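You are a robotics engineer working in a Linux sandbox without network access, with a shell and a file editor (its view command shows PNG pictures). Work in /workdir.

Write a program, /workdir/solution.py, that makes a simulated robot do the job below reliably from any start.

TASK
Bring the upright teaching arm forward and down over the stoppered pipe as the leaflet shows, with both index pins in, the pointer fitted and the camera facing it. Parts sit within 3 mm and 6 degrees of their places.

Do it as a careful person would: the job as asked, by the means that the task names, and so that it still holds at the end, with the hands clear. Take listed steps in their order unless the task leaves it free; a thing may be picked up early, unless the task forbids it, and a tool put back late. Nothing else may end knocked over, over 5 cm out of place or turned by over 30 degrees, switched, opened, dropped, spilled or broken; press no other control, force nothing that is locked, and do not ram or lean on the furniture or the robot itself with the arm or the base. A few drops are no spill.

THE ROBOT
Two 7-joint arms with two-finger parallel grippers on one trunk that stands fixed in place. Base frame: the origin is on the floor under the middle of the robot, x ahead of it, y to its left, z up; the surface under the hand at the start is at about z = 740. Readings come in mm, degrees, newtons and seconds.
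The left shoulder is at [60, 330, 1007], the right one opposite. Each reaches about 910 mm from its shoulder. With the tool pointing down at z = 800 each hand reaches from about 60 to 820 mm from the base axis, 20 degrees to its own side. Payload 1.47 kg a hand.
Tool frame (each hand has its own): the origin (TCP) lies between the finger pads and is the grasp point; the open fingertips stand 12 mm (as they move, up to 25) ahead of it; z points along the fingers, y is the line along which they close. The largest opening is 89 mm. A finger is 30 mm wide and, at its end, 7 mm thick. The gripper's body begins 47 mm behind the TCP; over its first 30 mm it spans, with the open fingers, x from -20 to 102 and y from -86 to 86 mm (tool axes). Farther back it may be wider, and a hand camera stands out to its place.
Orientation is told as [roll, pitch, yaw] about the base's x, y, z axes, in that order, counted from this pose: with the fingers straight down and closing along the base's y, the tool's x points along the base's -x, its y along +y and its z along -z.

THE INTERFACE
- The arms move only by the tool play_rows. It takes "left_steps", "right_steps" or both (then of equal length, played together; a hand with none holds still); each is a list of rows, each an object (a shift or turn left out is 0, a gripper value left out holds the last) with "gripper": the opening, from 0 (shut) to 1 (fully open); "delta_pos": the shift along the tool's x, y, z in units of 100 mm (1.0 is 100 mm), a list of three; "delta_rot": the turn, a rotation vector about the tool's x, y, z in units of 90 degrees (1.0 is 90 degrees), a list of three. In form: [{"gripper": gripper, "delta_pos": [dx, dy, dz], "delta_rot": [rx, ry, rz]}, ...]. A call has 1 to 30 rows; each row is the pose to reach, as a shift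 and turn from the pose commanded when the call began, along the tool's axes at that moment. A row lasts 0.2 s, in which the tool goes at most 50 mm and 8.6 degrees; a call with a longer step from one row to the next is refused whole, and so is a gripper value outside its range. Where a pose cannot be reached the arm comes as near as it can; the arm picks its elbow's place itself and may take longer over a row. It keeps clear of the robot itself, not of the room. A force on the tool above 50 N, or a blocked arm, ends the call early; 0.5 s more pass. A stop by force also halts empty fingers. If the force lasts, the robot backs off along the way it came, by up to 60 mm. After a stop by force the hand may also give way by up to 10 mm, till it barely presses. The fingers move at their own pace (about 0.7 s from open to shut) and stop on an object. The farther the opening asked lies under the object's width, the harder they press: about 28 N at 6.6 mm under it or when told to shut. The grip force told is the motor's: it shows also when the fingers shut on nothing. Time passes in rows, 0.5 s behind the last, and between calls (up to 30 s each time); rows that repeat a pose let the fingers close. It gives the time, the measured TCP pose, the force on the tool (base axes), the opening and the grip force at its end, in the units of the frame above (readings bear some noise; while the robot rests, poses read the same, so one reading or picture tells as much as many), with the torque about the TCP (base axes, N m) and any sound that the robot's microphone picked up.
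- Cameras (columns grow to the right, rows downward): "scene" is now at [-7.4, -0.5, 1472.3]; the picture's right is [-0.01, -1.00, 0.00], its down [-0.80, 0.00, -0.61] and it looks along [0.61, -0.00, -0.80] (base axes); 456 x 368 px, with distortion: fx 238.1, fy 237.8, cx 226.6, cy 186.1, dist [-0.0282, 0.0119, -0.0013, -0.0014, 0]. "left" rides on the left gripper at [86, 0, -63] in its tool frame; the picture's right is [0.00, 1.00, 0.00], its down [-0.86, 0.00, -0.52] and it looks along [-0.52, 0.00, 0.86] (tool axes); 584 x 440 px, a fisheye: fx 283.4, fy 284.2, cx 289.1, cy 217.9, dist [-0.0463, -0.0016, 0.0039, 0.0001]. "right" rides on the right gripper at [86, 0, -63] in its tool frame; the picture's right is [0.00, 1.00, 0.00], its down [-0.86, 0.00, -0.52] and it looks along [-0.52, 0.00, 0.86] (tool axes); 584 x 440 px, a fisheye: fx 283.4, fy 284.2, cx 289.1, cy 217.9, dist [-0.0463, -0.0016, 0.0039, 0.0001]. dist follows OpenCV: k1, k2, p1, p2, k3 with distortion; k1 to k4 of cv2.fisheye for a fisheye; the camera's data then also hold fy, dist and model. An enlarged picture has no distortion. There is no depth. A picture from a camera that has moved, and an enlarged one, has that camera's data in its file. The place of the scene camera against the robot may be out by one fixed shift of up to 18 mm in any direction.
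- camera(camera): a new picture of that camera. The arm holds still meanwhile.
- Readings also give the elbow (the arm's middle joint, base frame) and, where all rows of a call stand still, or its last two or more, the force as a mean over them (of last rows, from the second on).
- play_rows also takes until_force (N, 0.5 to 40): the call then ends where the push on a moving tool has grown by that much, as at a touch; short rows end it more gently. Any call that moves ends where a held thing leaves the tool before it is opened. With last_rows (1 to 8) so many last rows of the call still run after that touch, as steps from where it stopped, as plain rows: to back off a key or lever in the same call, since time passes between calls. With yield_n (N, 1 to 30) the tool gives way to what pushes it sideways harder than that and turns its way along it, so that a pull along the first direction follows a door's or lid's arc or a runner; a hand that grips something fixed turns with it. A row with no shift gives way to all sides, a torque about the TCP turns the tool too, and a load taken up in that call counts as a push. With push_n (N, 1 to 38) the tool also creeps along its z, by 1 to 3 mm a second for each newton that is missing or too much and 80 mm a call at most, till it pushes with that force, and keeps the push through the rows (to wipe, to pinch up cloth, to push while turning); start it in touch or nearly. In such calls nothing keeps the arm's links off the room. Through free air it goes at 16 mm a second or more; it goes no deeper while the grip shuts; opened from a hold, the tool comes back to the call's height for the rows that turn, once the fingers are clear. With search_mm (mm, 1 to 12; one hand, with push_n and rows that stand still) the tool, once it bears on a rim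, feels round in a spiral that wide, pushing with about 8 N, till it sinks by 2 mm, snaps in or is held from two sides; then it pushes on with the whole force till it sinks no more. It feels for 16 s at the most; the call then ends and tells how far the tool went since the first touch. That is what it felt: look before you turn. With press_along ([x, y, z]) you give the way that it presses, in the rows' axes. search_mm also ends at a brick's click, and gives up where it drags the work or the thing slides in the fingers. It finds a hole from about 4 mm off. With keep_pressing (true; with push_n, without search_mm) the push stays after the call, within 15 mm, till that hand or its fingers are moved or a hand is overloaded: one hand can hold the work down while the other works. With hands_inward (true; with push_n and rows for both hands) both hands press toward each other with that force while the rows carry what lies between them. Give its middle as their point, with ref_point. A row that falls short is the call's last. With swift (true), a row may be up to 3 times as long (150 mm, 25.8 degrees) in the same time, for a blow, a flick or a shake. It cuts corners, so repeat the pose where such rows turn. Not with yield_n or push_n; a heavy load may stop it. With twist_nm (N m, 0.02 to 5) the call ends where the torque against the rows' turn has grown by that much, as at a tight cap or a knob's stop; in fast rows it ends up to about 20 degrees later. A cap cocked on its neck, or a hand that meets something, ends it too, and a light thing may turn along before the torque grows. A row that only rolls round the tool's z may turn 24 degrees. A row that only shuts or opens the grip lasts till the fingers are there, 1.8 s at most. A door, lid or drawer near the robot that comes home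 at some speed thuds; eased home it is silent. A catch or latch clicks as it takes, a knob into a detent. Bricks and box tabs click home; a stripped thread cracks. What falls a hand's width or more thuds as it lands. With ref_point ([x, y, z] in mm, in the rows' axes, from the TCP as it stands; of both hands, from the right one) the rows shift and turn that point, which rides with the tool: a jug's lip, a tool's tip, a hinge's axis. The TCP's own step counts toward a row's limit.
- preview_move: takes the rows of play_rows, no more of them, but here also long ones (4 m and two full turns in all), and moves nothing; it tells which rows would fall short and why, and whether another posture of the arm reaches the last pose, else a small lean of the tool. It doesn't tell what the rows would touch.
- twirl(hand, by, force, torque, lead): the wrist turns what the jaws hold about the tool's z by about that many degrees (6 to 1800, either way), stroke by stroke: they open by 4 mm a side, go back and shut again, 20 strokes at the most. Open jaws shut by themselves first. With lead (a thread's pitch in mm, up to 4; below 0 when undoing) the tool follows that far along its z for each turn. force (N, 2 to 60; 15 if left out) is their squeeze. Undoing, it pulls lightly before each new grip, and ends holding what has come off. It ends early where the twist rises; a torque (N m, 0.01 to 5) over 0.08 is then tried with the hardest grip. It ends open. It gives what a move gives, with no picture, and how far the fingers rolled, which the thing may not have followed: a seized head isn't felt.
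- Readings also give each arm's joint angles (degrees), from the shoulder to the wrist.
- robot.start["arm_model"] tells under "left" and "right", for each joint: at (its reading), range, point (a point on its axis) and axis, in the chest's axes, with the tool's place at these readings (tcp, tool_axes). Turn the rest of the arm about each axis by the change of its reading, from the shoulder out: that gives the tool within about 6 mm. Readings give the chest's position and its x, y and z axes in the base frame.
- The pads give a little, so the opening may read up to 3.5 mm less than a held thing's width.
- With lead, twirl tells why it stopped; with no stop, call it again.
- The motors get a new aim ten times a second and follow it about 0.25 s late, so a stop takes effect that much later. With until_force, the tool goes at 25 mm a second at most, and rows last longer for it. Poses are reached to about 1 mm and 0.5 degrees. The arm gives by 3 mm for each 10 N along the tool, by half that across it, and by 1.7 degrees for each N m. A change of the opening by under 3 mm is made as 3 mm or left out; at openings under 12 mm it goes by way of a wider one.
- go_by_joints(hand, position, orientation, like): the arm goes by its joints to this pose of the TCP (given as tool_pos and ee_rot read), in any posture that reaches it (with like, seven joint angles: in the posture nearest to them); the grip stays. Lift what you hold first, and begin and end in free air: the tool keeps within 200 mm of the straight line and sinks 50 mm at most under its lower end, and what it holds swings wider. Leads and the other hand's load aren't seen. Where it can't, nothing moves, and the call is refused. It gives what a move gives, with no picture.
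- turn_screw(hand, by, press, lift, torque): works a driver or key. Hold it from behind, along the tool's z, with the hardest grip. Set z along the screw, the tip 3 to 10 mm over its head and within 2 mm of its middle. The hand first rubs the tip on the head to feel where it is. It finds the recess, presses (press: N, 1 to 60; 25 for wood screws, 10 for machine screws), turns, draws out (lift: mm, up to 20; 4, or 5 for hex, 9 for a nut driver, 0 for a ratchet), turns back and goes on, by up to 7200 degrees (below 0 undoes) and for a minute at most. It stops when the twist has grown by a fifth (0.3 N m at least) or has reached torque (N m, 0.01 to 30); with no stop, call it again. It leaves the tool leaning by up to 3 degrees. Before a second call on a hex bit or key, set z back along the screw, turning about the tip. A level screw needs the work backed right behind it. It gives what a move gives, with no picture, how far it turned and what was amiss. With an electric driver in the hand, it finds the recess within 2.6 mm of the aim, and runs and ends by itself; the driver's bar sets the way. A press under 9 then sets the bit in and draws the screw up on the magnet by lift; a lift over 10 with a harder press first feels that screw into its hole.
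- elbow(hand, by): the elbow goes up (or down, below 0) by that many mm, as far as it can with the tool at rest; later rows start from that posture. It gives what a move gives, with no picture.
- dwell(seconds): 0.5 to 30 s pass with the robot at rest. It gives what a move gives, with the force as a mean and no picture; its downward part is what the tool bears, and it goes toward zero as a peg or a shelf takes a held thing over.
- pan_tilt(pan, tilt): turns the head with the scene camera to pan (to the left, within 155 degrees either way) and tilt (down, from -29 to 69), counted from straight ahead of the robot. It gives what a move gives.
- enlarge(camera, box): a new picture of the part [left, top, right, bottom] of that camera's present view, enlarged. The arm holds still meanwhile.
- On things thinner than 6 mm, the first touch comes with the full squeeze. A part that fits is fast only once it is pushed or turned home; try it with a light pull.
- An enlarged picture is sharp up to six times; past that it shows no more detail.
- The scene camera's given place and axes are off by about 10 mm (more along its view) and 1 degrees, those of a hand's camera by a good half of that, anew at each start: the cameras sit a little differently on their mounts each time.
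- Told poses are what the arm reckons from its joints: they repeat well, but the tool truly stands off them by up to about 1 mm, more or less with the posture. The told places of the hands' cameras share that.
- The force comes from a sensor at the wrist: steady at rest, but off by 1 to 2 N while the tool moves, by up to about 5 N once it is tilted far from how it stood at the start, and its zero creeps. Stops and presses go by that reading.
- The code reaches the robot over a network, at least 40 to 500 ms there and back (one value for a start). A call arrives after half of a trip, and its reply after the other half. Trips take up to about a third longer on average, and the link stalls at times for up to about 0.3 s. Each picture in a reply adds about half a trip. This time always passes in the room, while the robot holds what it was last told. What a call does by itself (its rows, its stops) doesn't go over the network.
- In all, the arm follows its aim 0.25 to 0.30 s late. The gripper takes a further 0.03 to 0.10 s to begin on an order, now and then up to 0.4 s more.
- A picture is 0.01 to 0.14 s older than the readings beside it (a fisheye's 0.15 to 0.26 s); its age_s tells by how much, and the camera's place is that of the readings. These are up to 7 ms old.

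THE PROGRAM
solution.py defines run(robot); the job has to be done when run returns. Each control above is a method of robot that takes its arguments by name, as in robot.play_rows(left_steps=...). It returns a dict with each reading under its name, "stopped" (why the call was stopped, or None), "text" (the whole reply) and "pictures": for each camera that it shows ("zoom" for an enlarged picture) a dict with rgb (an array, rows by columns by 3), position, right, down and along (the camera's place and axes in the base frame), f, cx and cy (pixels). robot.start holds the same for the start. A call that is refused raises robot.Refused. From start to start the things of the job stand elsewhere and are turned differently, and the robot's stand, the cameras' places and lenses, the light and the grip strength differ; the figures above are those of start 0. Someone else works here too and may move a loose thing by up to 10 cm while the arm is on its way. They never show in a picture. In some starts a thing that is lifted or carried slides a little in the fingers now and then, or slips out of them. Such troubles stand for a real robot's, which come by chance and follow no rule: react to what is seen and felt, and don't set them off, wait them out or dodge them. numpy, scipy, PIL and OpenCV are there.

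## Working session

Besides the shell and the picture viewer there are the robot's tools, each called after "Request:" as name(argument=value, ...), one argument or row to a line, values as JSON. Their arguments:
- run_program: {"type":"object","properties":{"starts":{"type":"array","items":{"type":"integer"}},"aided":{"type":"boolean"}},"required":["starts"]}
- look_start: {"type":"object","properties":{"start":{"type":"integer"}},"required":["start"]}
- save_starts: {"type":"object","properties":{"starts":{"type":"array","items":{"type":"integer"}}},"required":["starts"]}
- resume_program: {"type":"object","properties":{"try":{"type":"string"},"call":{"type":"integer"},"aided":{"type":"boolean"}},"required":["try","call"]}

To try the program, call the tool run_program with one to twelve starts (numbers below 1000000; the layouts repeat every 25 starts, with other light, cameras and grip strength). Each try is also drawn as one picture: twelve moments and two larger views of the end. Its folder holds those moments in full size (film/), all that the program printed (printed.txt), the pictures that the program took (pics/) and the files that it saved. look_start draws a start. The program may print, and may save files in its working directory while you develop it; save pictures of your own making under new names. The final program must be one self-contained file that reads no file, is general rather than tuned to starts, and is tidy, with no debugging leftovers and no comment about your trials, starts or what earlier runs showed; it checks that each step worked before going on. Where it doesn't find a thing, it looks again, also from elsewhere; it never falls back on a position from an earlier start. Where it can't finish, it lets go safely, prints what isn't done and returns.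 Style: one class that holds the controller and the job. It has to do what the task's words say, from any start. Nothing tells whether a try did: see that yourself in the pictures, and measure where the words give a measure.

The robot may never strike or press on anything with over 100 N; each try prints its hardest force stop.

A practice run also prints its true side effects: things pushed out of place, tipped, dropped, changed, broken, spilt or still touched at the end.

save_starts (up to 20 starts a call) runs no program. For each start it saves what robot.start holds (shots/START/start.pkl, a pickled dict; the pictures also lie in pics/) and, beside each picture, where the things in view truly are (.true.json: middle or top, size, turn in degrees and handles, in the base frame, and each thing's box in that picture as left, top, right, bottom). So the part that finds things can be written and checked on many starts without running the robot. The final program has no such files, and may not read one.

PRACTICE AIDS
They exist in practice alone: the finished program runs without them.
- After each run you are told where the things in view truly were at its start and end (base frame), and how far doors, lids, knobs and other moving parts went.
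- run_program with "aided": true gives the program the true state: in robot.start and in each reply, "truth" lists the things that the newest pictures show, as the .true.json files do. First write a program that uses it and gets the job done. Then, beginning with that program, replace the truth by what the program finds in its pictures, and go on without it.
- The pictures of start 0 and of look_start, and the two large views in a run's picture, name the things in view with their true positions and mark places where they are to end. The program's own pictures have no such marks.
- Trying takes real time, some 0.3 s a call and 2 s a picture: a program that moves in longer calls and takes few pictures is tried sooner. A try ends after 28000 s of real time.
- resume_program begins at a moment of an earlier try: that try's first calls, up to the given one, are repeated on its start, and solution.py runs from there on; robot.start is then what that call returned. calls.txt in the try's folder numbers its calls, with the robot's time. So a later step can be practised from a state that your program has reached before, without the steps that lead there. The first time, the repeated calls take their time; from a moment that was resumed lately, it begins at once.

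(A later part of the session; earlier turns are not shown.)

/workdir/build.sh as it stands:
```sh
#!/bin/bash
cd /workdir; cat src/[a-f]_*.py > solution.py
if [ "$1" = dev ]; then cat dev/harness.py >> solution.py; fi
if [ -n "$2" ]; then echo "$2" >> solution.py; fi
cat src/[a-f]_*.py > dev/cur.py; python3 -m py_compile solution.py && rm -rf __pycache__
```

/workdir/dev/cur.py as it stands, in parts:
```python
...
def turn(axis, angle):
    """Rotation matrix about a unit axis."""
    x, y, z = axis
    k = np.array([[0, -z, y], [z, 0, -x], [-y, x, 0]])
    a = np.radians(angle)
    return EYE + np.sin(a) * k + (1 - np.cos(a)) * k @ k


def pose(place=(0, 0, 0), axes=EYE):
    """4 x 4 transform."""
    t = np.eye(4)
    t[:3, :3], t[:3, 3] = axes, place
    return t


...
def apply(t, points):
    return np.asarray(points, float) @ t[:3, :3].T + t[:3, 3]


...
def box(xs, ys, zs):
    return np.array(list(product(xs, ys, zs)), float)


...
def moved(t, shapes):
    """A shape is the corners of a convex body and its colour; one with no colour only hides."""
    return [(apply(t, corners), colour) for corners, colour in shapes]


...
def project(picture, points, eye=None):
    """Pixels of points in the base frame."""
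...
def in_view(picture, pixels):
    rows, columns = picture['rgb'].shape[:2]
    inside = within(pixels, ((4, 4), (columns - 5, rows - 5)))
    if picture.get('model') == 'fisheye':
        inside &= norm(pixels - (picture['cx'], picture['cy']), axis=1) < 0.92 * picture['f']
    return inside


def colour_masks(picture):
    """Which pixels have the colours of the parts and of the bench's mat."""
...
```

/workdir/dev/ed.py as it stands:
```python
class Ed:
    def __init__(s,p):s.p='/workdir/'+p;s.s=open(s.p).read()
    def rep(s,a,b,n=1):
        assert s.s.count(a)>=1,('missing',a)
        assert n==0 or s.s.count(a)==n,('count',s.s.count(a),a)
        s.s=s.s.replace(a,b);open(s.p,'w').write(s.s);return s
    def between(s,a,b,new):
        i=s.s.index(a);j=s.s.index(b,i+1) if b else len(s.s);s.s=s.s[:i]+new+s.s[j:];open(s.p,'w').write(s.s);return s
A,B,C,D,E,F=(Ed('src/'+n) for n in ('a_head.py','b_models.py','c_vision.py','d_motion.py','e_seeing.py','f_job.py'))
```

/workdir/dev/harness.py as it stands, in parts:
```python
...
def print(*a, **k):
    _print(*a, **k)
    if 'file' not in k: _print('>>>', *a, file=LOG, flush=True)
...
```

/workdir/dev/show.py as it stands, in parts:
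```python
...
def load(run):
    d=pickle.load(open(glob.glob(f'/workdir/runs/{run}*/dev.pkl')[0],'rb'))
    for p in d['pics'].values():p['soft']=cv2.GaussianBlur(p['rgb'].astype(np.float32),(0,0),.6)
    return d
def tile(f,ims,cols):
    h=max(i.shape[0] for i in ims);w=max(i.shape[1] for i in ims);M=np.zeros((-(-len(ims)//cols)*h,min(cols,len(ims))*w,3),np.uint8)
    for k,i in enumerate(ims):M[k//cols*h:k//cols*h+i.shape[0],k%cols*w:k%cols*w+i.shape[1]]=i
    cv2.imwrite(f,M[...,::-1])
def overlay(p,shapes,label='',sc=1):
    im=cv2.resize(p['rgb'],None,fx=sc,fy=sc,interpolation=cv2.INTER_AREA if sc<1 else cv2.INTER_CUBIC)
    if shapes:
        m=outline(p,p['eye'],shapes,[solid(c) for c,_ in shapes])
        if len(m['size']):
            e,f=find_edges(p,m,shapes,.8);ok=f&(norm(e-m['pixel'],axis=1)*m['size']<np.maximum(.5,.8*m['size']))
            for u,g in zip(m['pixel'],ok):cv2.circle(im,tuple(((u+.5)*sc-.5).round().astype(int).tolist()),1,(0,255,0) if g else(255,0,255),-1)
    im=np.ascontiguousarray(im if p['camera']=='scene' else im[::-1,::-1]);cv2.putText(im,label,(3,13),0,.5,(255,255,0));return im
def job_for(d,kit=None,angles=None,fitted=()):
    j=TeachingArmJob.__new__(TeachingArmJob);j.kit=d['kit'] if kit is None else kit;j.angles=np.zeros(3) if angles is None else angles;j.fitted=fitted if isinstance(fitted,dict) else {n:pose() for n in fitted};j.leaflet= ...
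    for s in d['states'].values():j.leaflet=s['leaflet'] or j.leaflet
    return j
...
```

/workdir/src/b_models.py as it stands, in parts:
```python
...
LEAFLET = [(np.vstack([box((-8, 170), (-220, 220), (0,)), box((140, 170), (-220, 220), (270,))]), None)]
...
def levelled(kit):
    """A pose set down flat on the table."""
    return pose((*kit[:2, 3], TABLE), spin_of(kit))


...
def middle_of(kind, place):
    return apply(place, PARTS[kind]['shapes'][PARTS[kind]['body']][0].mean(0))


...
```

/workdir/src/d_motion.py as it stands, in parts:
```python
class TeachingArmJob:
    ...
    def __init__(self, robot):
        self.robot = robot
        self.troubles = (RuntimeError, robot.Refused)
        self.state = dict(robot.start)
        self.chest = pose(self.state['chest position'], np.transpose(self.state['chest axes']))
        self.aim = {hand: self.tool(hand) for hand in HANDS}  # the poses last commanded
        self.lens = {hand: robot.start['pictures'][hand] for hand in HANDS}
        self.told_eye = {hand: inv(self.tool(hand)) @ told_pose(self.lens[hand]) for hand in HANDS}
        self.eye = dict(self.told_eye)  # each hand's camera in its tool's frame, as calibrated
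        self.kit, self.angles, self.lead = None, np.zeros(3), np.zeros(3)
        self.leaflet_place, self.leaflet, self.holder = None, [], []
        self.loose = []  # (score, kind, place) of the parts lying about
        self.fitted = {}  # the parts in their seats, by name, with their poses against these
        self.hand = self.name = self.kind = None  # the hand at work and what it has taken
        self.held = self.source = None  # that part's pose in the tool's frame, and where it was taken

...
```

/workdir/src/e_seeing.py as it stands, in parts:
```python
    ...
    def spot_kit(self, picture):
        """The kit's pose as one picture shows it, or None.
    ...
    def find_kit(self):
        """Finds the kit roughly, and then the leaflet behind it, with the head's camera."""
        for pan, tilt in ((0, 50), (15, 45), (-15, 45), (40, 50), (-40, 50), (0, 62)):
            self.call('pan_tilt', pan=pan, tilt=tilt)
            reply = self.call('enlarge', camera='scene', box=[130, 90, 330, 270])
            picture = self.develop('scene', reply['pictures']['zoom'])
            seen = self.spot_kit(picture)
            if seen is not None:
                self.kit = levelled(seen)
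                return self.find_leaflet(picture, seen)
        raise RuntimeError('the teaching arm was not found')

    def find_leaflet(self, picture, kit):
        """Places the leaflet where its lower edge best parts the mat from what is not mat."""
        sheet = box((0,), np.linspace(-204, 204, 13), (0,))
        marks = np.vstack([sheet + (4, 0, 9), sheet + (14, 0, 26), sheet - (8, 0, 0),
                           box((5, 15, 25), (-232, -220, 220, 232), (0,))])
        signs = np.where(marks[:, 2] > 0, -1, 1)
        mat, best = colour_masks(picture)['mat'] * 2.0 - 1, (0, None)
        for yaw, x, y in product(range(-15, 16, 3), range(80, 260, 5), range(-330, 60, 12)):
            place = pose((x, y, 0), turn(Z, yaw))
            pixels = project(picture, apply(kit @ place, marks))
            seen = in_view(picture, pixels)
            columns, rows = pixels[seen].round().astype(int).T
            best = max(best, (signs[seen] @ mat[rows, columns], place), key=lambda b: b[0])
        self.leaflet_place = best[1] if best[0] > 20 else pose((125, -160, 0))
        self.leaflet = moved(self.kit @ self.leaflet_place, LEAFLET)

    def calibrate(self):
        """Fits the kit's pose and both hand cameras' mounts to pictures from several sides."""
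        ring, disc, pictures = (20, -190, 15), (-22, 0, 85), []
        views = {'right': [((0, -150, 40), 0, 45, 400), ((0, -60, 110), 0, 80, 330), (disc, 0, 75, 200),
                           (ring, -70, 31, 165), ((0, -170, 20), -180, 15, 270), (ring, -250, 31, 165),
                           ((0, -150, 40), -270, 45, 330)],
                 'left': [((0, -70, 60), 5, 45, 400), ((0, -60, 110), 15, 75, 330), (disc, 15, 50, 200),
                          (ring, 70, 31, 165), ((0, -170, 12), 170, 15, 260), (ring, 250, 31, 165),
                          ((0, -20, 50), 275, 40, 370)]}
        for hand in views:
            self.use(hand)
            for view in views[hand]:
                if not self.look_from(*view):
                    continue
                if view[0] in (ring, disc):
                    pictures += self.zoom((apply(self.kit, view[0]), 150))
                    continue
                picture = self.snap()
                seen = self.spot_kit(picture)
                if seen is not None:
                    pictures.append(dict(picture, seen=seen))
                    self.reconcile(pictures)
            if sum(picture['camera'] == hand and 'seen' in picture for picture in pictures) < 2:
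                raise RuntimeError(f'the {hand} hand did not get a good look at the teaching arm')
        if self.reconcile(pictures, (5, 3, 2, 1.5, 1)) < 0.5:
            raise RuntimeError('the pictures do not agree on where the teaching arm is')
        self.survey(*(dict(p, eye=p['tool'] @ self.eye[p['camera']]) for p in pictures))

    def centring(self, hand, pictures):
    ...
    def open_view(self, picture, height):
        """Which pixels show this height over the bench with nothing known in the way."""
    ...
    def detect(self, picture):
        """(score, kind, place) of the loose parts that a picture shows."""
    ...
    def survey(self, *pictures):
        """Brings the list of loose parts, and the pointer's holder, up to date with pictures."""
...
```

Request:
run_program(
  starts=[3,11,0,4],
  aided=true,
)

```text
start 3: the program ran to its end; ended at 419 s after 277 calls; force stops 0; side effects: none; picture: runs/024_start3/film.png
truly, at the start (base frame, mm): index pin middle [459.0, 42.0, 748.0], turned -119.0 degrees; index pin middle [475.0, -83.0, 748.0], turned -70.0 degrees; practice pipe middle [370.0, 104.0, 758.0], turned 161.0 degrees; pipe stopper middle [594.0, 295.0, 748.0], turned 26.0 degrees; mast camera middle [409.0, -150.0, 775.0], turned -79.0 degrees; teach pointer middle [514.0, -317.0, 797.0], turned -65.0 degrees; teaching wrist middle [627.0, 60.0, 1039.0], turned to -0.0 degrees (shut -10.0, open 95.0); teaching forearm middle [657.0, 60.0, 973.0], turned to -0.0 degrees (shut -10.0, open 95.0); teaching upper arm middle [628.0, 60.0, 896.0], turned to -0.0 degrees (shut -10.0, open 55.0); tool holder middle [545.0, -303.0, 754.0], turned -65.0 degrees
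truly, at the end (base frame, mm): index pin middle [600.0, 41.0, 845.0], turned -90.0 degrees; index pin middle [634.0, -39.0, 895.0], turned -90.0 degrees; practice pipe middle [623.0, -104.0, 770.0], turned 162.0 degrees; pipe stopper middle [624.0, -104.0, 788.0], turned -18.0 degrees; mast camera middle [668.0, -154.0, 787.0], turned -90.0 degrees; teach pointer middle [623.0, -105.0, 853.0], turned -65.0 degrees
truly, parts that move: teaching wrist turns from -10 (shut) to 95 (open) degrees: -0 at the start, -0 to 70.3 on the way, 70.3 at the end; teaching forearm turns from -10 (shut) to 95 (open) degrees: -0 at the start, -0.1 to 70 on the way, 70 at the end; teaching upper arm turns from -10 (shut) to 55 (open) degrees: -0 at the start, -0.1 to 40.3 on the way, 40.3 at the end
The teaching arm is set up.
real 220s, robot 419s, 277 calls

start 11: the program ran to its end; ended at 526 s after 330 calls; force stops 0; side effects: none; picture: runs/024_start11/film.png
truly, at the start (base frame, mm): index pin middle [565.0, 244.0, 748.0], turned -76.0 degrees; index pin middle [475.0, 96.0, 748.0], turned -97.0 degrees; practice pipe middle [425.0, 275.0, 758.0], turned -34.0 degrees; pipe stopper middle [687.0, 410.0, 748.0], turned 34.0 degrees; mast camera middle [403.0, -139.0, 775.0], turned -131.0 degrees; teach pointer middle [561.0, -174.0, 797.0], turned -128.0 degrees; teaching wrist middle [627.0, 160.0, 1039.0], turned to -0.0 degrees (shut -10.0, open 95.0); teaching forearm middle [657.0, 160.0, 973.0], turned to -0.0 degrees (shut -10.0, open 95.0); teaching upper arm middle [628.0, 160.0, 896.0], turned to -0.0 degrees (shut -10.0, open 55.0); tool holder middle [587.0, -195.0, 754.0], turned -128.0 degrees
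truly, at the end (base frame, mm): index pin middle [634.0, 60.0, 895.0], turned -90.0 degrees; index pin middle [601.0, 140.0, 845.0], turned -91.0 degrees; practice pipe middle [623.0, -6.0, 770.0], turned -19.0 degrees; pipe stopper middle [622.0, -5.0, 788.0], turned 33.0 degrees; mast camera middle [668.0, -54.0, 787.0], turned -90.0 degrees; teach pointer middle [623.0, -5.0, 852.0], turned -87.0 degrees; yellow hose plug middle [468.0, -509.0, 747.0], turned 90.0 degrees
truly, parts that move: teaching wrist turns from -10 (shut) to 95 (open) degrees: -0 at the start, -0 to 70.7 on the way, 70.7 at the end; teaching forearm turns from -10 (shut) to 95 (open) degrees: -0 at the start, -0 to 71.3 on the way, 70.1 at the end; teaching upper arm turns from -10 (shut) to 55 (open) degrees: -0 at the start, -0.1 to 41.4 on the way, 40.4 at the end
Trying again: the pin lies out of reach.
The teaching arm is set up.
real 260s, robot 526s, 330 calls

start 0: the program ran to its end; ended at 540 s after 365 calls; force stops 0; side effects: none; picture: runs/024_start0/film.png
truly, at the start (base frame, mm): index pin middle [465.0, 4.0, 748.0], turned -79.0 degrees; index pin middle [504.0, -114.0, 748.0], turned -91.0 degrees; practice pipe middle [535.0, 235.0, 758.0], turned 150.0 degrees; pipe stopper middle [761.0, 150.0, 748.0], turned -145.0 degrees; mast camera middle [401.0, -145.0, 752.0], turned -157.0 degrees; teach pointer middle [659.0, -262.0, 797.0], turned -83.0 degrees; teaching wrist middle [627.0, 110.0, 1039.0], turned to -0.0 degrees (shut -10.0, open 95.0); teaching forearm middle [657.0, 110.0, 973.0], turned to -0.0 degrees (shut -10.0, open 95.0); teaching upper arm middle [628.0, 110.0, 896.0], turned to -0.0 degrees (shut -10.0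, open 55.0)
truly, at the end (base frame, mm): index pin middle [601.0, 90.0, 845.0], turned -91.0 degrees; index pin middle [634.0, 10.0, 894.0], turned -90.0 degrees; practice pipe middle [622.0, -55.0, 770.0], turned 150.0 degrees; pipe stopper middle [622.0, -56.0, 788.0], turned -144.0 degrees; mast camera middle [668.0, -104.0, 787.0], turned -90.0 degrees; teach pointer middle [623.0, -56.0, 853.0], turned -50.0 degrees
truly, parts that move: teaching wrist turns from -10 (shut) to 95 (open) degrees: -0 at the start, -0 to 70.7 on the way, 69.7 at the end; teaching forearm turns from -10 (shut) to 95 (open) degrees: -0 at the start, -0 to 71 on the way, 69.3 at the end; teaching upper arm turns from -10 (shut) to 55 (open) degrees: -0 at the start, -0 to 41 on the way, 40.7 at the end
The teaching arm is set up.
real 280s, robot 540s, 365 calls

start 4: the program ran to its end; ended at 451 s after 298 calls; force stops 0; side effects: none; picture: runs/024_start4/film.png
truly, at the start (base frame, mm): index pin middle [470.0, 94.0, 748.0], turned -104.0 degrees; index pin middle [498.0, 149.0, 748.0], turned -75.0 degrees; practice pipe middle [743.0, 240.0, 758.0], turned 9.0 degrees; pipe stopper middle [521.0, 260.0, 748.0], turned -2.0 degrees; mast camera middle [678.0, -209.0, 752.0], turned -3.0 degrees; teach pointer middle [530.0, -140.0, 797.0], turned -115.0 degrees; teaching wrist middle [627.0, 160.0, 1039.0], turned to -0.0 degrees (shut -10.0, open 95.0); teaching forearm middle [657.0, 160.0, 973.0], turned to -0.0 degrees (shut -10.0, open 95.0); teaching upper arm middle [628.0, 160.0, 896.0], turned to -0.0 degrees (shut -10.0, open 55.0); tool holder middle [560.0, -154.0, 754.0], turned -115.0 degrees
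truly, at the end (base frame, mm): index pin middle [470.0, 94.0, 748.0], turned -104.0 degrees; index pin middle [498.0, 149.0, 748.0], turned -75.0 degrees; practice pipe middle [743.0, 240.0, 758.0], turned 9.0 degrees; pipe stopper middle [521.0, 260.0, 748.0], turned -2.0 degrees; mast camera middle [678.0, -209.0, 752.0], turned -3.0 degrees; teach pointer middle [530.0, -140.0, 797.0], turned -115.0 degrees; teaching wrist middle [627.0, 160.0, 1039.0], turned to -0.0 degrees (shut -10.0, open 95.0); yellow hose plug middle [468.0, -509.0, 747.0], turned 90.0 degrees
truly, parts that move: teaching wrist turns from -10 (shut) to 95 (open) degrees: -0 at the start, -0 to -0 on the way, -0 at the end; teaching forearm turns from -10 (shut) to 95 (open) degrees: -0 at the start, -0 to -0 on the way, -0 at the end; teaching upper arm turns from -10 (shut) to 55 (open) degrees: -0 at the start, -0 to -0 on the way, -0 at the end
Trying again: the pipe was not found.
Trying again: the pipe was not found.
Trying again: the pipe was not found.
Trying again: the pipe was not found.
Trying again: the pipe was not found.
Giving up: the pipe was not found. Not done: pipe, stopper, upper arm, forearm, wrist, joint angles, shoulder pin, elbow pin, joint angles, pointer, joint angles, camera.
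real 250s, robot 451s, 298 calls
```

```bash
cd /workdir && cat dev/sm.sh; dev/sm.sh 024_start4 | cut -c1-200 | head -20; python3 - <<'X'
import pickle,glob
d=pickle.load(open('runs/024_start4/dev.pkl','rb'));print(sorted(d['pics'])[:30])
X
```

```text
#!/bin/bash
# sm.sh RUN [FROM] [TO]: compact summary (no moves, last fit of each picture set only)
f=$(ls /workdir/runs/$1*/log.txt | head -1)
awk -v a="${2:-STEP}" -v b="$3" 'index($0,a){on=1} b!="" && on && index($0,b){exit} on' $f | grep -vE "^  #.*(op [0-9.]+ J \[[^]]*\] (dJ[0-9]+)? *$)" | sed -E 's/ +/ /g; s/\[ /[/g; s/ J \[[^]]*\]//; s/array//g; s/[()]//g; s/\.0\b//g; s/stopped in row ([0-9]+) [a-z ]+: the force on the tool changed.*/TOUCH\1/; s/.until_force.: /uf/; s/, / /g; s/\.( |\])/\1/g; s/-0( |\])/0\1/g' | awk '{k=$2 $3} /^ fit/{ if (k!=pk && p!="") print p; p=$0; pk=k; next} {if(p!="")print p; p=""; pk=""; print} END{if(p!="")print p}' | cut -c1-${4:-170}
STEP prepare call 0
rough kit [633.7 138.4 740 0 0 -0.5] leaflet [125 -114 0 0 0 3]
kit [623.01 159.88 740.4 0 0 0.04] mounts [5.44 2.48 -2.62 -0.75 -0.94 -0.39] [-9.42 -1.34 7.95 -0.32 0.16 -0.15]
 loose 0.75 pointer [531.7 -140.3 838.4] [0 0 1]
 loose 0.74 pin [482.2 145.5 748.6] [-1 -0.3 0 ]
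 loose 0.73 stopper [520.5 260.1 752.9] [0 0 1]
 loose 0.72 pin [454.2 97.8 748.6] [-1 0.3 0 ]
 loose 0.58 camera [704.1 -206.4 751.4] [1 0 0]
STEP install pipe call 44
>>> Trying again: the pipe was not found.
>>> Trying again: the pipe was not found.
>>> Trying again: the pipe was not found.
>>> Trying again: the pipe was not found.
>>> Trying again: the pipe was not found.
>>> Giving up: the pipe was not found Not done: pipe stopper upper arm forearm wrist joint angles shoulder pin elbow pin joint angles pointer joint angles camera.
[4, 7, 9, 12, 15, 17, 19, 21, 26, 28, 30, 33, 35, 37, 44, 45, 48, 50, 53, 56, 59, 61, 64, 69, 71, 74, 77, 79, 81, 84]
```

```bash
cd /workdir && dev/sm.sh 024_start11 | grep -v "fit.*\(sight\|examine\|inspect\)" | cut -c1-170; dev/sm.sh 024_start0 | grep -v "fit.*\(sight\|examine\|inspect\)" | cut -c1-170 | sed -n '10,200p'
```

```text
STEP prepare call 0
rough kit [618.3 174.1 740 0 0 -1 ] leaflet [120 -102 0 0 0 -6]
kit [622.75 159.93 741.18 0 0 0.09] mounts [-6.26 6.42 -0.41 -0.31 0.22 -0.72] [-0.12 3.68 -1.67 -0.42 -0.34 -0.04]
 loose 0.73 pointer [562.1 -174.7 839.2] [0 0 1]
 loose 0.67 pipe [423 273.1 759.3] [0 0 1]
 loose 0.65 pin [459.6 96.4 749.4] [-1 0 0]
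 loose 0.65 pin [552.2 239.2 749.4] [1 0.3 0 ]
 loose 0.64 stopper [686.2 407.5 753.7] [0 0 1]
 loose 0.52 camera [401.5 -137.4 801.2] [0 0 1]
STEP install pipe call 43
 pick pipe 'left' [1 0 0] 0 0 53 0.4s
 examine pipe [424.7 274.8 759.3] [0 0 1] [0 1 0] TRUE [[425 275 758] -34 0]
 inspect pipe [-0.4 0.1 0.6] [-0.6 0.2] TRUE [[623 -6 770] -19 0] [0 0 0]
STEP install stopper call 66
 pick stopper 'left' [1  0.3 0 ] 0 0 54 0.4s
 examine stopper [686.7 409.8 749.7] [0 0 1] [0 1 0] TRUE [[687 410 748] 34 0]
 inspect stopper [-0.8 -0.1 -0.4] [-0.4 -0.5] TRUE [[622 -5 788] 33 0] [0 0 0]
STEP swing 0 call 97
 fit12 measure [112 113 114 115] kit [0.8 0.1 0.9] [39.5 0.2 -0.1] share [79.2 71.5 92.6 84.3] TRUE [39.6 0.1 0]
STEP swing 1 call 115
 fit13 measure [126 127 128 129] kit [0.6 -0.4 1 ] [40.4 69.2 0.2] share [74.4 80.9 81.4 83.3] TRUE [40.5 69.2 0.2]
STEP swing 2 call 129
 fit14 measure [140 141 142 143] kit [0.6 -0.6 0 ] [40.4 69.7 70.6] share [78 83.4 80.7 78.9] TRUE [40.5 69.6 70.3]
STEP true_up call 143
 fit15 measure [147 148 149 150] kit [0.6 -0.1 0.3] [40.5 69.6 70.4] share [75.9 86.7 82.3 66.7] TRUE [40.5 69.6 70.3]
STEP install shoulder pin call 150
 pick shoulder pin None 0.1s
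>>> Trying again: the pin lies out of reach.
 pick shoulder pin 'left' [0 1 0] 0 0 40 0.2s
 examine pin [474.7 96  749.5] [-1  0.1 0 ] [0 0 1] TRUE [[565 244 748] -76 90 [475 96 748] -97 90]
 inspect shoulder pin [-0.4 -0.5 0.8] [-0.7 -0.5] TRUE [[565 244 748] -76 90 [601 140 845] -90 92] [40.5 69.6 70.3]
STEP install elbow pin call 172
 pick elbow pin 'left' [-0.3 1  0 ] 0 4 24 0.3s
 examine pin [563.9 244.8 749.4] [-1  -0.3 0 ] [0 0 1] TRUE [[565 244 748] -76 90 [601 140 845] -90 92]
 inspect elbow pin [-0.2 -1.8 13.2] [-0.3 -3.4] TRUE [[622 61 894] -91 94 [601 140 845] -90 91] [40.5 69.7 70.3]
 inspect elbow pin [-0.1 -2.2 12.8] [0.6 -3.8] TRUE [[622 61 894] -91 94 [601 140 845] -90 91] [40.5 69.7 70.3]
 inspect elbow pin [0.2 -1.2 0.2] [1.2 -2.2] TRUE [[634 60 894] -90 92 [601 140 845] -90 91] [40.7 69.8 70.3]
STEP true_up call 201
 fit34 measure [207 208 209 210] kit [0.4 0.8 0.2] [40.6 69.8 70.3] share [71.3 79.4 82.3 60 ] TRUE [40.7 69.8 70.3]
 fit35 measure [220 221 222 223] kit [0.5 0 0.6] [40.9 69.9 69.6] share [78 74 91 57.7] TRUE [41 69.9 70.3]
 fit36 measure [232 233 234 235] kit [0.5 0 0.6] [40.9 69.8 69.4] share [79.6 79.8 90.3 56.5] TRUE [41 70 70.3]
 fit37 measure [244 245 246 247] kit [0.1 0.1 0.7] [40.5 70.1 69.2] share [77.5 72.3 90.1 58.8] TRUE [40.5 70.1 70.3]
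STEP install pointer call 247
 pick pointer 'right' [0.7 0.7 0 ] 0 0 40 0.3s
 examine pointer [560.9 -173.5 797.7] [0 0 1] [0 1 0] TRUE [[561 -174 797] -128 1]
 #266 t431 pl r 14 {uf4} [622.8 -6.3 924 ] [1 -2 -15] F [-2.3 -0.6 -0.8] op 17.7 TOUCH10
 inspect pointer [-1.2 -0.1 -0.6] [-0.4 0.6] TRUE [[623 -4 849] -88 3] [41.1 71 70.3]
STEP true_up call 270
 fit45 measure [275 276 277 278] kit [0.4 0.1 0.2] [41.1 71.1 70.2] share [76.6 89.6 82.4 72 ] TRUE [41.1 71 70.3]
 fit46 measure [288 289 290 291] kit [0.5 -0.2 0.6] [41.1 69.9 69.9] share [78.1 79.2 82.4 67 ] TRUE [41.1 69.9 70.7]
 fit47 measure [301 302 303 304] kit [0.4 0.1 0.4] [40.2 70.1 69.9] share [80.5 76.9 90.9 56.4] TRUE [40.4 70.1 70.7]
STEP install camera call 304
 pick camera 'right' [-0.7 0.7 0 ] 0 0 70 0.2s
 examine camera [402.1 -138.7 776.2] [0 0 1] [0.7 0.8 0 ] TRUE [[403 -139 775] -131 0]
 inspect camera [0.1 1.4 -2.3] [0.2 1 ] TRUE [[668 -54 787] -90 0] [40.4 70.1 70.7]
>>> The teaching arm is set up.
STEP install pipe call 43
 pick pipe 'left' [1 0 0] 0 0 53 1.0s
 examine pipe [535.5 235.6 758.1] [0 0 1] [0 1 0] TRUE [[535 235 758] 150 0]
 #61 t91 pl l 9 {uf4} [623.9 -54.9 799 ] [0 1 -90] F [0 0.2 0.3] op 31.7 TOUCH6
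 #62 t97 pl l 4 {'push_n': 6} [622.6 -55.6 791.3] [0 1 -90] F [0.4 0.6 1.2] op 31.7 stopped in row 4 left hand: it sank and bears again or is held from two sides; the com
 inspect pipe [-0.5 0.5 0.6] [-0.6 0 ] TRUE [[623 -55 770] 150 0] [0 0 0]
STEP install stopper call 66
 pick stopper 'left' [0.3 1  0 ] -7 -4 38 2.8s
 examine stopper [760.7 149.9 748.5] [0 0 1] [0 1 0] TRUE [[761 150 748] -145 0]
 inspect stopper [-0.6 -0.7 -1.3] [-1  -0.4] TRUE [[622 -56 788] -144 0] [0 0 0]
STEP swing 0 call 97
 fit12 measure [112 113 114 115] kit [-0.1 0.2 -0.3] [40 0 -0.2] share [71.7 71.7 94.3 88.7] TRUE [40 0.1 0]
STEP swing 1 call 115
 fit13 measure [126 127 128 129] kit [-0.6 0.1 -0.6] [40.2 68.7 0.1] share [79 80 90 82.1] TRUE [40.4 68.7 0.2]
STEP swing 2 call 129
 fit14 measure [140 141 142 143] kit [-0.1 -0.1 -1.1] [40.3 69.2 70.3] share [77 81.3 79.3 76.4] TRUE [40.4 69.1 70.6]
STEP true_up call 143
 fit15 measure [147 148 149 150] kit [-0.3 -0.1 0.1] [40.3 69.2 70.4] share [77.2 88.9 86.5 72.1] TRUE [40.4 69.1 70.6]
 fit16 measure [161 162 163 164] kit [-0.5 0 -0.6] [40.3 70.1 69.5] share [81.5 76.4 86.5 65.1] TRUE [40.5 70 70.6]
STEP install shoulder pin call 164
 pick shoulder pin 'left' [-0.3 1  0 ] 0 0 40 0.2s
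 examine pin [464.3 2.9 748.3] [-1  -0.2 0 ] [0 0 1] TRUE [[465 4 748] -79 90 [504 -114 748] -91 90]
 inspect shoulder pin [0.2 0.2 2.1] [-0.4 0 ] TRUE [[601 90 845] -90 92 [504 -114 748] -91 90] [40.5 70 70.6]
 inspect shoulder pin [0.2 -0.4 0.9] [-2.2 -0.3] TRUE [[601 90 845] -90 92 [504 -114 748] -91 90] [40.5 70 70.6]
 inspect shoulder pin [-0.1 -0.3 1.2] [-0.6 -0.3] TRUE [[601 90 845] -90 92 [504 -114 748] -91 90] [40.5 70 70.6]
STEP install elbow pin call 195
 pick elbow pin 'left' [0 1 0] 0 0 40 0.2s
 examine pin [503.1 -113.7 748.3] [-1 0 0] [0 0 1] TRUE [[601 90 845] -90 92 [504 -114 748] -91 90]
 inspect elbow pin [1  -1.9 13.7] [2  -3.7] TRUE [[601 90 845] -90 92 [621 10 894] -89 94] [40.6 70.1 70.6]
 inspect elbow pin [1.3 -2.3 13.1] [2.3 -4.2] TRUE [[601 90 845] -90 92 [621 10 894] -89 94] [40.6 70.1 70.6]
 inspect elbow pin [0  -0.6 1.2] [0.7 -1.2] TRUE [[601 90 845] -90 91 [634 10 894] -90 92] [40.7 70.2 70.6]
STEP true_up call 223
 fit38 measure [229 230 231 232] kit [-0.4 0 0.4] [40.6 70.2 70.4] share [76 88.8 87.2 73.3] TRUE [40.7 70.2 70.6]
 fit39 measure [242 243 244 245] kit [-0.8 0.2 -0.1] [40.4 70.1 70.1] share [77.5 75.7 91.7 59.6] TRUE [40.5 70.3 70.6]
STEP install pointer call 245
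 pick pointer 'right' [0.7 0.7 0 ] 0 0 40 0.4s
 examine pointer [658.8 -262  796.6] [0 0 1] [0 1 0] TRUE [[659 -262 797] -83 1]
 inspect pointer [-0.4 0.5 0 ] [-0.2 0.4] TRUE [[623 -54 850] -50 2] [40.8 70.6 70.7]
STEP true_up call 268
 fit46 measure [272 273 274 275] kit [-0.2 0.4 0.2] [40.7 70.7 70.3] share [72.8 85.4 82.9 70.4] TRUE [40.8 70.6 70.7]
 fit47 measure [285 286 287 288] kit [-0.4 0.2 -0.1] [40.6 70.6 69.2] share [81.7 78.2 90.2 44.4] TRUE [40.7 70.8 70.7]
 fit48 measure [297 298 299 300] kit [-0.4 -0.1 -0.4] [40.6 70.8 68.7] share [70.9 70.9 86.4 41.1] TRUE [40.7 70.9 70.7]
 fit49 measure [310 311 312 313] kit [-0.5 0.2 -0.8] [40.6 69.4 69.7] share [76 83.6 87.6 71.8] TRUE [40.7 69.3 69.7]
STEP install camera call 313
 pick camera 'left' [0.3 -1  0 ] 40 0 70 1.1s
 examine camera [400.7 -146.4 750.9] [-0.9 -0.4 0 ] [0 0 1] TRUE [[401 -145 752] -157 90]
 #331 t484 pl l 14 {uf2.5} [437.5 3.3 808.3] [0 -50 -135] F [-1.5 0.3 1.4] op 48 TOUCH11
 pick camera 'right' [-0.7 0.7 0 ] 0 0 70 0.3s
 examine camera [425.5 -8.3 775 ] [0 0 1] [0.7 0.7 0 ] TRUE [[426 -8 775] -135 0]
 inspect camera [0.1 1.5 -2.3] [-0.1 1.6] TRUE [[668 -104 787] -90 0] [40.7 69.3 69.7]
>>> The teaching arm is set up.
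```

```bash
cd /workdir && export OMP_NUM_THREADS=1 && python3 dev/show.py 024_start4 s.6 c4 p26 p28 p33 p37 p44 p45 p48 p50 p53 p56 p59 p61
```

```text
(no output)
```

View /workdir/m.png

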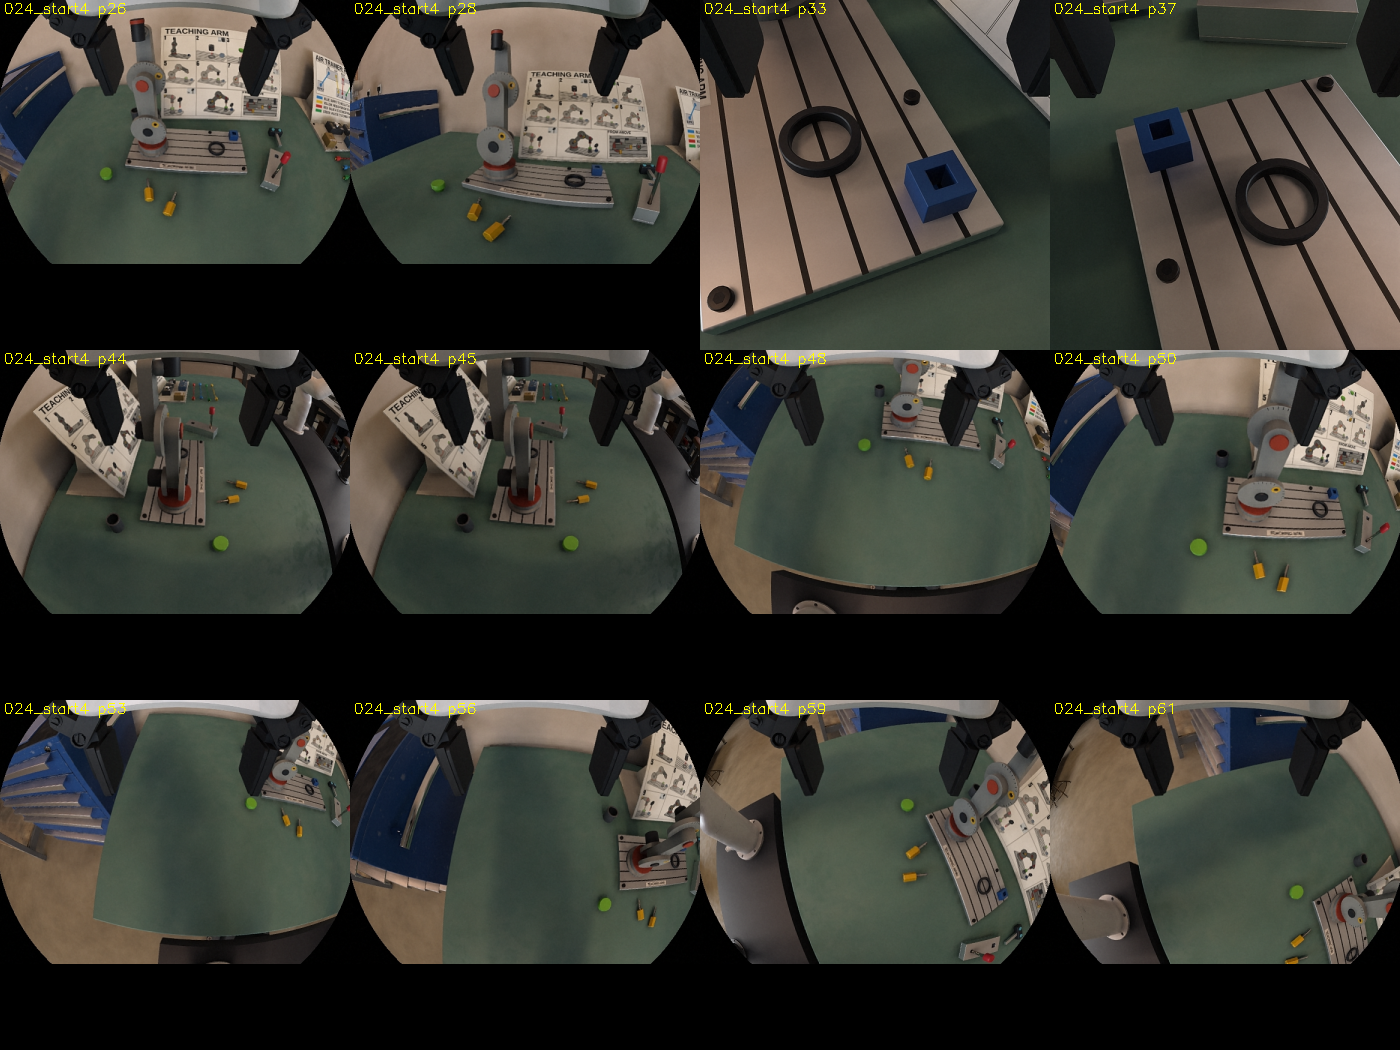

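```bash
cd /workdir && export OMP_NUM_THREADS=1 && cat > dev/t_find.py <<'X'
exec(open('/workdir/dev/show.py').read().split("if __name__")[0])
run=sys.argv[1];at=np.array(eval(sys.argv[2]),float);d=load(run);j=job_for(d);ims=[]
for n in map(int,sys.argv[3:]):
    p=d['pics'][n]
    if p['camera']!='scene':p['eye']=p['tool']@d['eye'][p['camera']]
    u=project(p,at)[0];m=colour_masks(p);low=j.open_view(p,15)
    print(n,u,[(round(s,2),k,middle_of(k,pl).round()) for s,k,pl in j.detect(p) if norm(middle_of(k,pl)-at)<60])
    x,y=u.astype(int);h=32;w=np.s_[max(y-h,0):y+h,max(x-h,0):x+h]
    a=np.clip(p['rgb'][w]*1.8,0,255).astype(np.uint8);b=np.dstack([m['dark'][w],m['mat'][w],~low[w]]).astype(np.uint8)*200
    ims.append(np.vstack([cv2.resize(i,(224,224),interpolation=0) for i in (a,b)]))
tile('/workdir/m.png',ims,6)
X
python3 dev/t_find.py 024_start4 743,240,758 44 48 50 56 61
```

```text
44 [391.16 150.34] []
48 [284.37 371.28] []
50 [296.94 258.39] []
56 [150.43 248.61] []
61 [ 65.49 173.62] []
```

View /workdir/m.png

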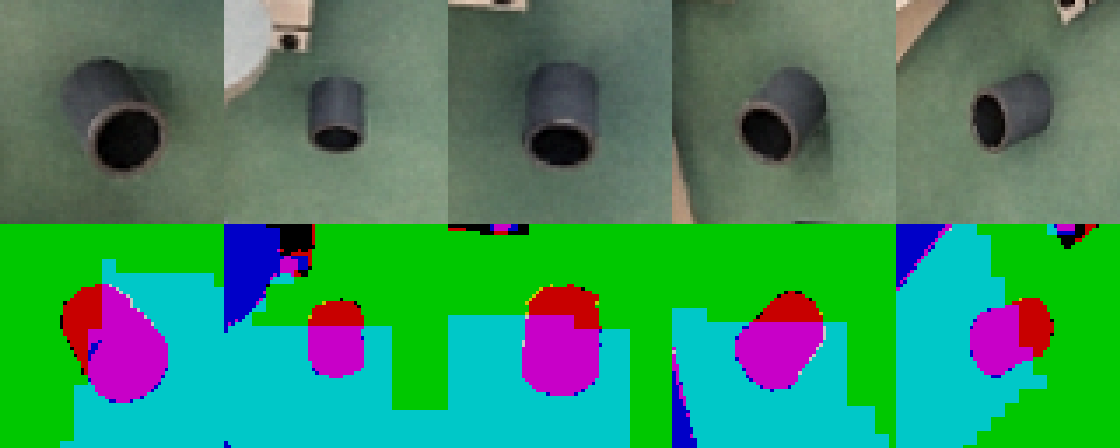

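```bash
cd /workdir && python3 - <<'X'
exec(open('dev/ed.py').read())
E.rep('''                self.kit = levelled(seen)
                return self.find_leaflet(picture, seen)
''','''                self.kit = levelled(seen)
                picture['eye'] = self.kit @ inv(seen) @ picture['eye']
                return self.find_leaflet([picture], (100, 175, 15), (5, 12, 3))
''')
E.between("    def find_leaflet(self", "    def calibrate(self", '''    def find_leaflet(self, pictures, reach, step):
        """Moves the leaflet, by up to a reach in x, y and yaw, to where its foot best parts it from the mat."""
        ends = np.outer((-1, 1), (0, 6, 12, 20)).ravel()
        sheet = box((0,), np.r_[np.linspace(-170, 170, 9), 207 * np.sign(np.arange(8) - 3.5) - ends], (0,))
        beside = box((-4, 5, 15), 213 * np.sign(np.arange(8) - 3.5) + ends, (0,))
        marks = np.vstack([sheet + (3, 0, 6), sheet + (12, 0, 22), sheet - (4, 0, 0), sheet - (10, 0, 0), beside])
        signs = np.where(marks[:, 2] > 0, -1, 1)
        places = [self.leaflet_place @ pose((x, y, 0), turn(Z, yaw))
                  for x, y, yaw in product(*(np.arange(-r, r + 1, s) for r, s in zip(reach, step)))]
        points, scores = np.vstack([apply(self.kit @ place, marks) for place in places]), 0
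        self.leaflet = []
        for picture in pictures:
            votes = (colour_masks(picture)['mat'] * 2 - 1) * self.open_view(picture, 0)
            pixels = project(picture, points)
            seen = in_view(picture, pixels)
            columns, rows = (pixels * seen[:, None]).round().astype(int).T
            scores += (votes[rows, columns] * seen).reshape(len(places), -1) @ signs
        if scores.max() > 20:
            self.leaflet_place = places[scores.argmax()]
        self.leaflet = moved(self.kit @ self.leaflet_place, LEAFLET)

''')
E.rep('''        self.survey(*(dict(p, eye=p['tool'] @ self.eye[p['camera']]) for p in pictures))
''','''        pictures = [dict(p, eye=p['tool'] @ self.eye[p['camera']]) for p in pictures]
        self.find_leaflet(pictures, (15, 60, 6), (3, 4, 1.5))
        self.survey(*pictures)
''')
D.rep("self.leaflet_place, self.leaflet, self.holder = None, [], []","self.leaflet_place, self.leaflet, self.holder = pose((160, -150, 0)), [], []")
X
./build.sh dev; cat > dev/t_leaf.py <<'X'
exec(open('/workdir/dev/show.py').read().split("if __name__")[0])
import time
ims=[]
for run in sys.argv[1:]:
    d=load(run);j=job_for(d);j.leaflet_place=pose((160,-150,0));st=sorted(d['states'])
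    ps=[p for n,p in sorted(d['pics'].items()) if n<=st[1]]
    sp=[p for p in ps if p['camera']=='scene'][-1];j.kit=None;seen=j.spot_kit(sp);j.kit=d['kit'];sp['eye']=j.kit@inv(seen)@sp['eye']
    t0=time.time();j.find_leaflet([sp],(100,175,15),(5,12,3));a=j.leaflet_place;t1=time.time()
    ps=[dict(p,eye=p['tool']@d['eye'][p['camera']]) for p in ps if p['camera']!='scene']
    j.find_leaflet(ps,(15,60,6),(3,4,1.5));b=j.leaflet_place
    f=lambda t:np.r_[t[:2,3],np.degrees(np.arctan2(t[1,0],t[0,0]))]
    print(run,'old',f(d['states'][st[1]]['leaflet_place']),'coarse',f(a),'fine',f(b),'%.1f %.1f'%(t1-t0,time.time()-t1))
    sheet=moved(j.kit@b,[(np.array([(0,-210,0),(0,210,0),(148,210,257),(148,-210,257)],float),'plain')])
    w=[p for p in ps if 'model' in p];ims+=[overlay(p,sheet,run,.6) for p in (w[1],w[-1])]
tile('/workdir/m.png',ims,4)
X
export OMP_NUM_THREADS=1; python3 dev/t_leaf.py 024_start4 024_start0 024_start3 024_start11 020 019
```

```text
024_start4 old [ 125. -114.    3.] coarse [ 135. -217.    3.] fine [ 134.79 -213.01    4.5 ] 0.4 0.8
024_start0 old [ 155. -102.   -6.] coarse [150. -97.   0.] fine [156.  -81.   -4.5] 0.3 0.8
024_start3 old [ 100. -282.   -3.] coarse [ 100. -277.   -3.] fine [ 103.   -277.16   -1.5 ] 0.3 0.8
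024_start11 old [ 120. -102.   -6.] coarse [115. -97.  -6.] fine [ 117.57 -101.29   -6.  ] 0.3 0.8
020 old [ 130. -162.   -3.] coarse [ 135. -169.   -3.] fine [ 137.79 -173.15   -1.5 ] 0.3 0.8Traceback (most recent call last):
  File "/workdir/dev/t_leaf.py", line 9, in <module>
    ps=[dict(p,eye=p['tool']@d['eye'][p['camera']]) for p in ps if p['camera']!='scene']
                             ~^^^^^^^
KeyError: 'eye'
```

View /workdir/m.png

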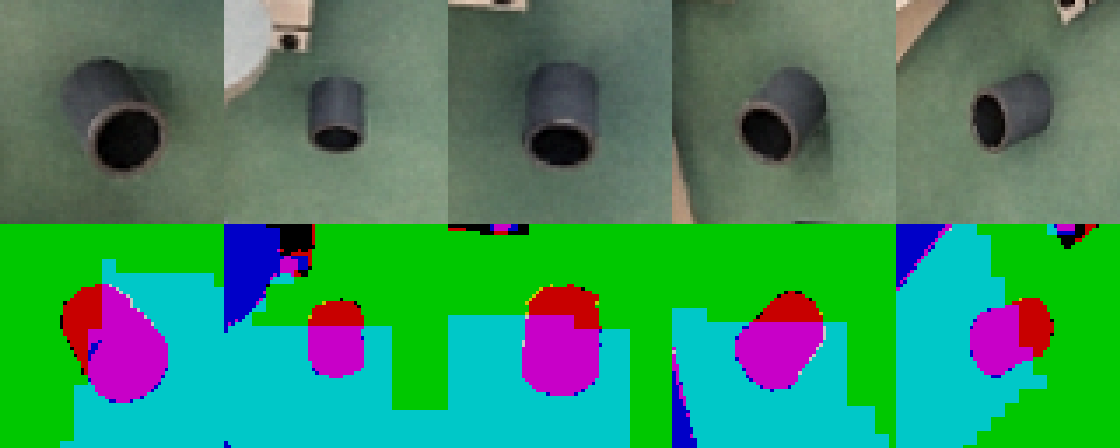

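```bash
cd /workdir && export OMP_NUM_THREADS=1; python3 dev/t_leaf.py 024_start4 024_start0 024_start3 024_start11 020 >/dev/null
```

```text
(no output)
```

View /workdir/m.png

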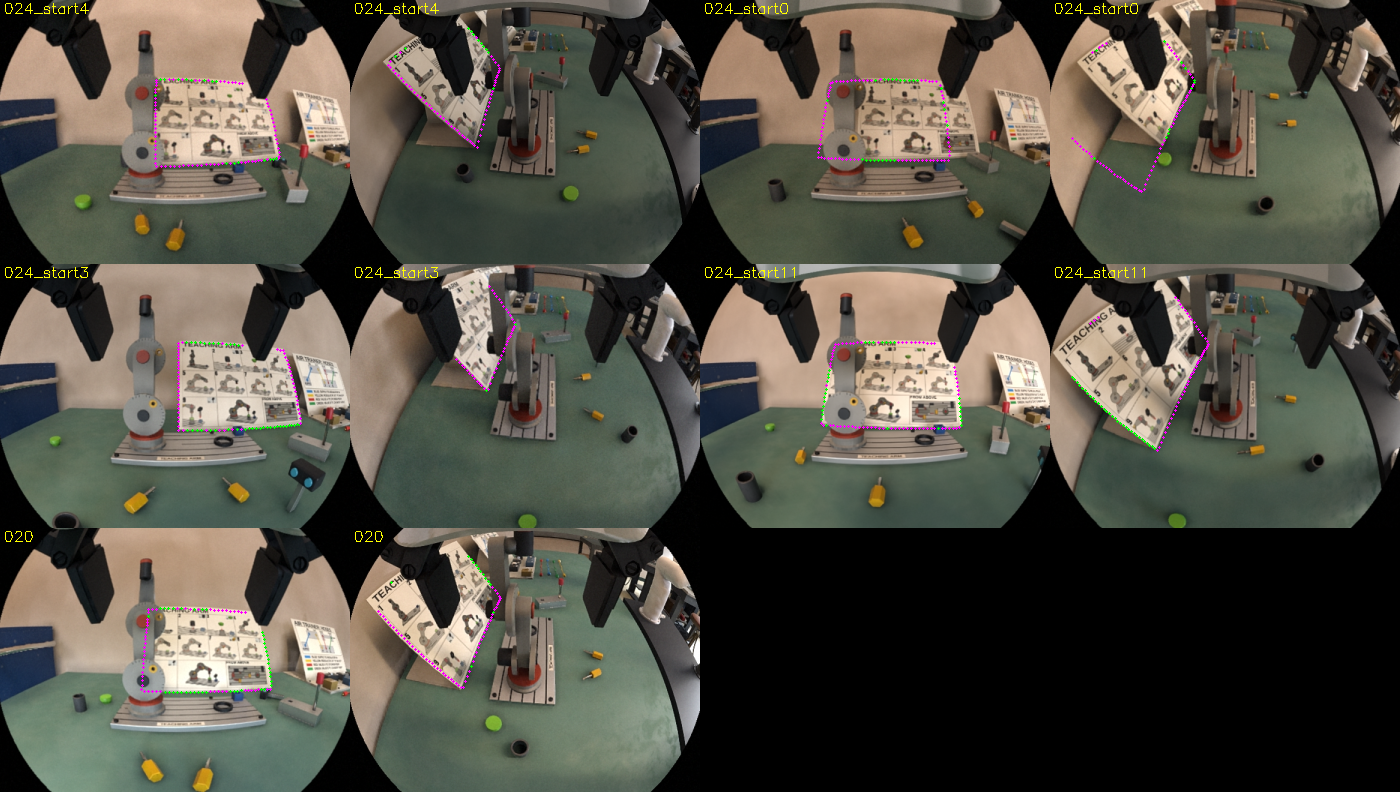

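```bash
cd /workdir && python3 - <<'X'
exec(open('dev/ed.py').read())
E.between("        ends = np.outer((-1, 1), (0, 6, 12, 20))", "        places = [self.leaflet_place", '''        line = box((0,), np.arange(-306, 307, 12), (0,))
        marks = np.vstack([line + across for across in ((3, 0, 6), (12, 0, 22), (-5, 0, 0))])
        signs = np.where((marks[:, 2] > 0) & (abs(marks[:, 1]) <= 210), -1, 1)
''')
E.rep("        self.find_leaflet(pictures, (15, 60, 6), (3, 4, 1.5))\n","        self.find_leaflet(pictures, (15, 200, 6), (5, 20, 3))\n        self.find_leaflet(pictures, (6, 20, 3), (2, 4, 1))\n")
E.rep("(100, 175, 15), (5, 12, 3))","(100, 180, 12), (5, 20, 3))")
X
./build.sh dev; sed -i 's/(100,175,15),(5,12,3)/(100,180,12),(5,20,3)/; s/j.find_leaflet(ps,(15,60,6),(3,4,1.5))/j.find_leaflet(ps,(15,200,6),(5,20,3));j.find_leaflet(ps,(6,20,3),(2,4,1))/' dev/t_leaf.py
export OMP_NUM_THREADS=1; python3 dev/t_leaf.py 024_start4 024_start0 024_start3 024_start11 020
```

```text
024_start4 old [ 125. -114.    3.] coarse [ 135. -210.    6.] fine [ 135. -210.    4.] 0.3 1.1
024_start0 old [ 155. -102.   -6.] coarse [ 150. -190.    0.] fine [ 155. -210.    0.] 0.2 1.0
024_start3 old [ 100. -282.   -3.] coarse [ 100. -270.   -3.] fine [ 102.58 -278.15   -2.  ] 0.2 1.0
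024_start11 old [ 120. -102.   -6.] coarse [115. -90.  -6.] fine [ 118.72 -102.46   -6.  ] 0.2 1.0
020 old [ 130. -162.   -3.] coarse [ 135. -170.    0.] fine [ 137.17 -165.87   -2.  ] 0.2 1.0
```

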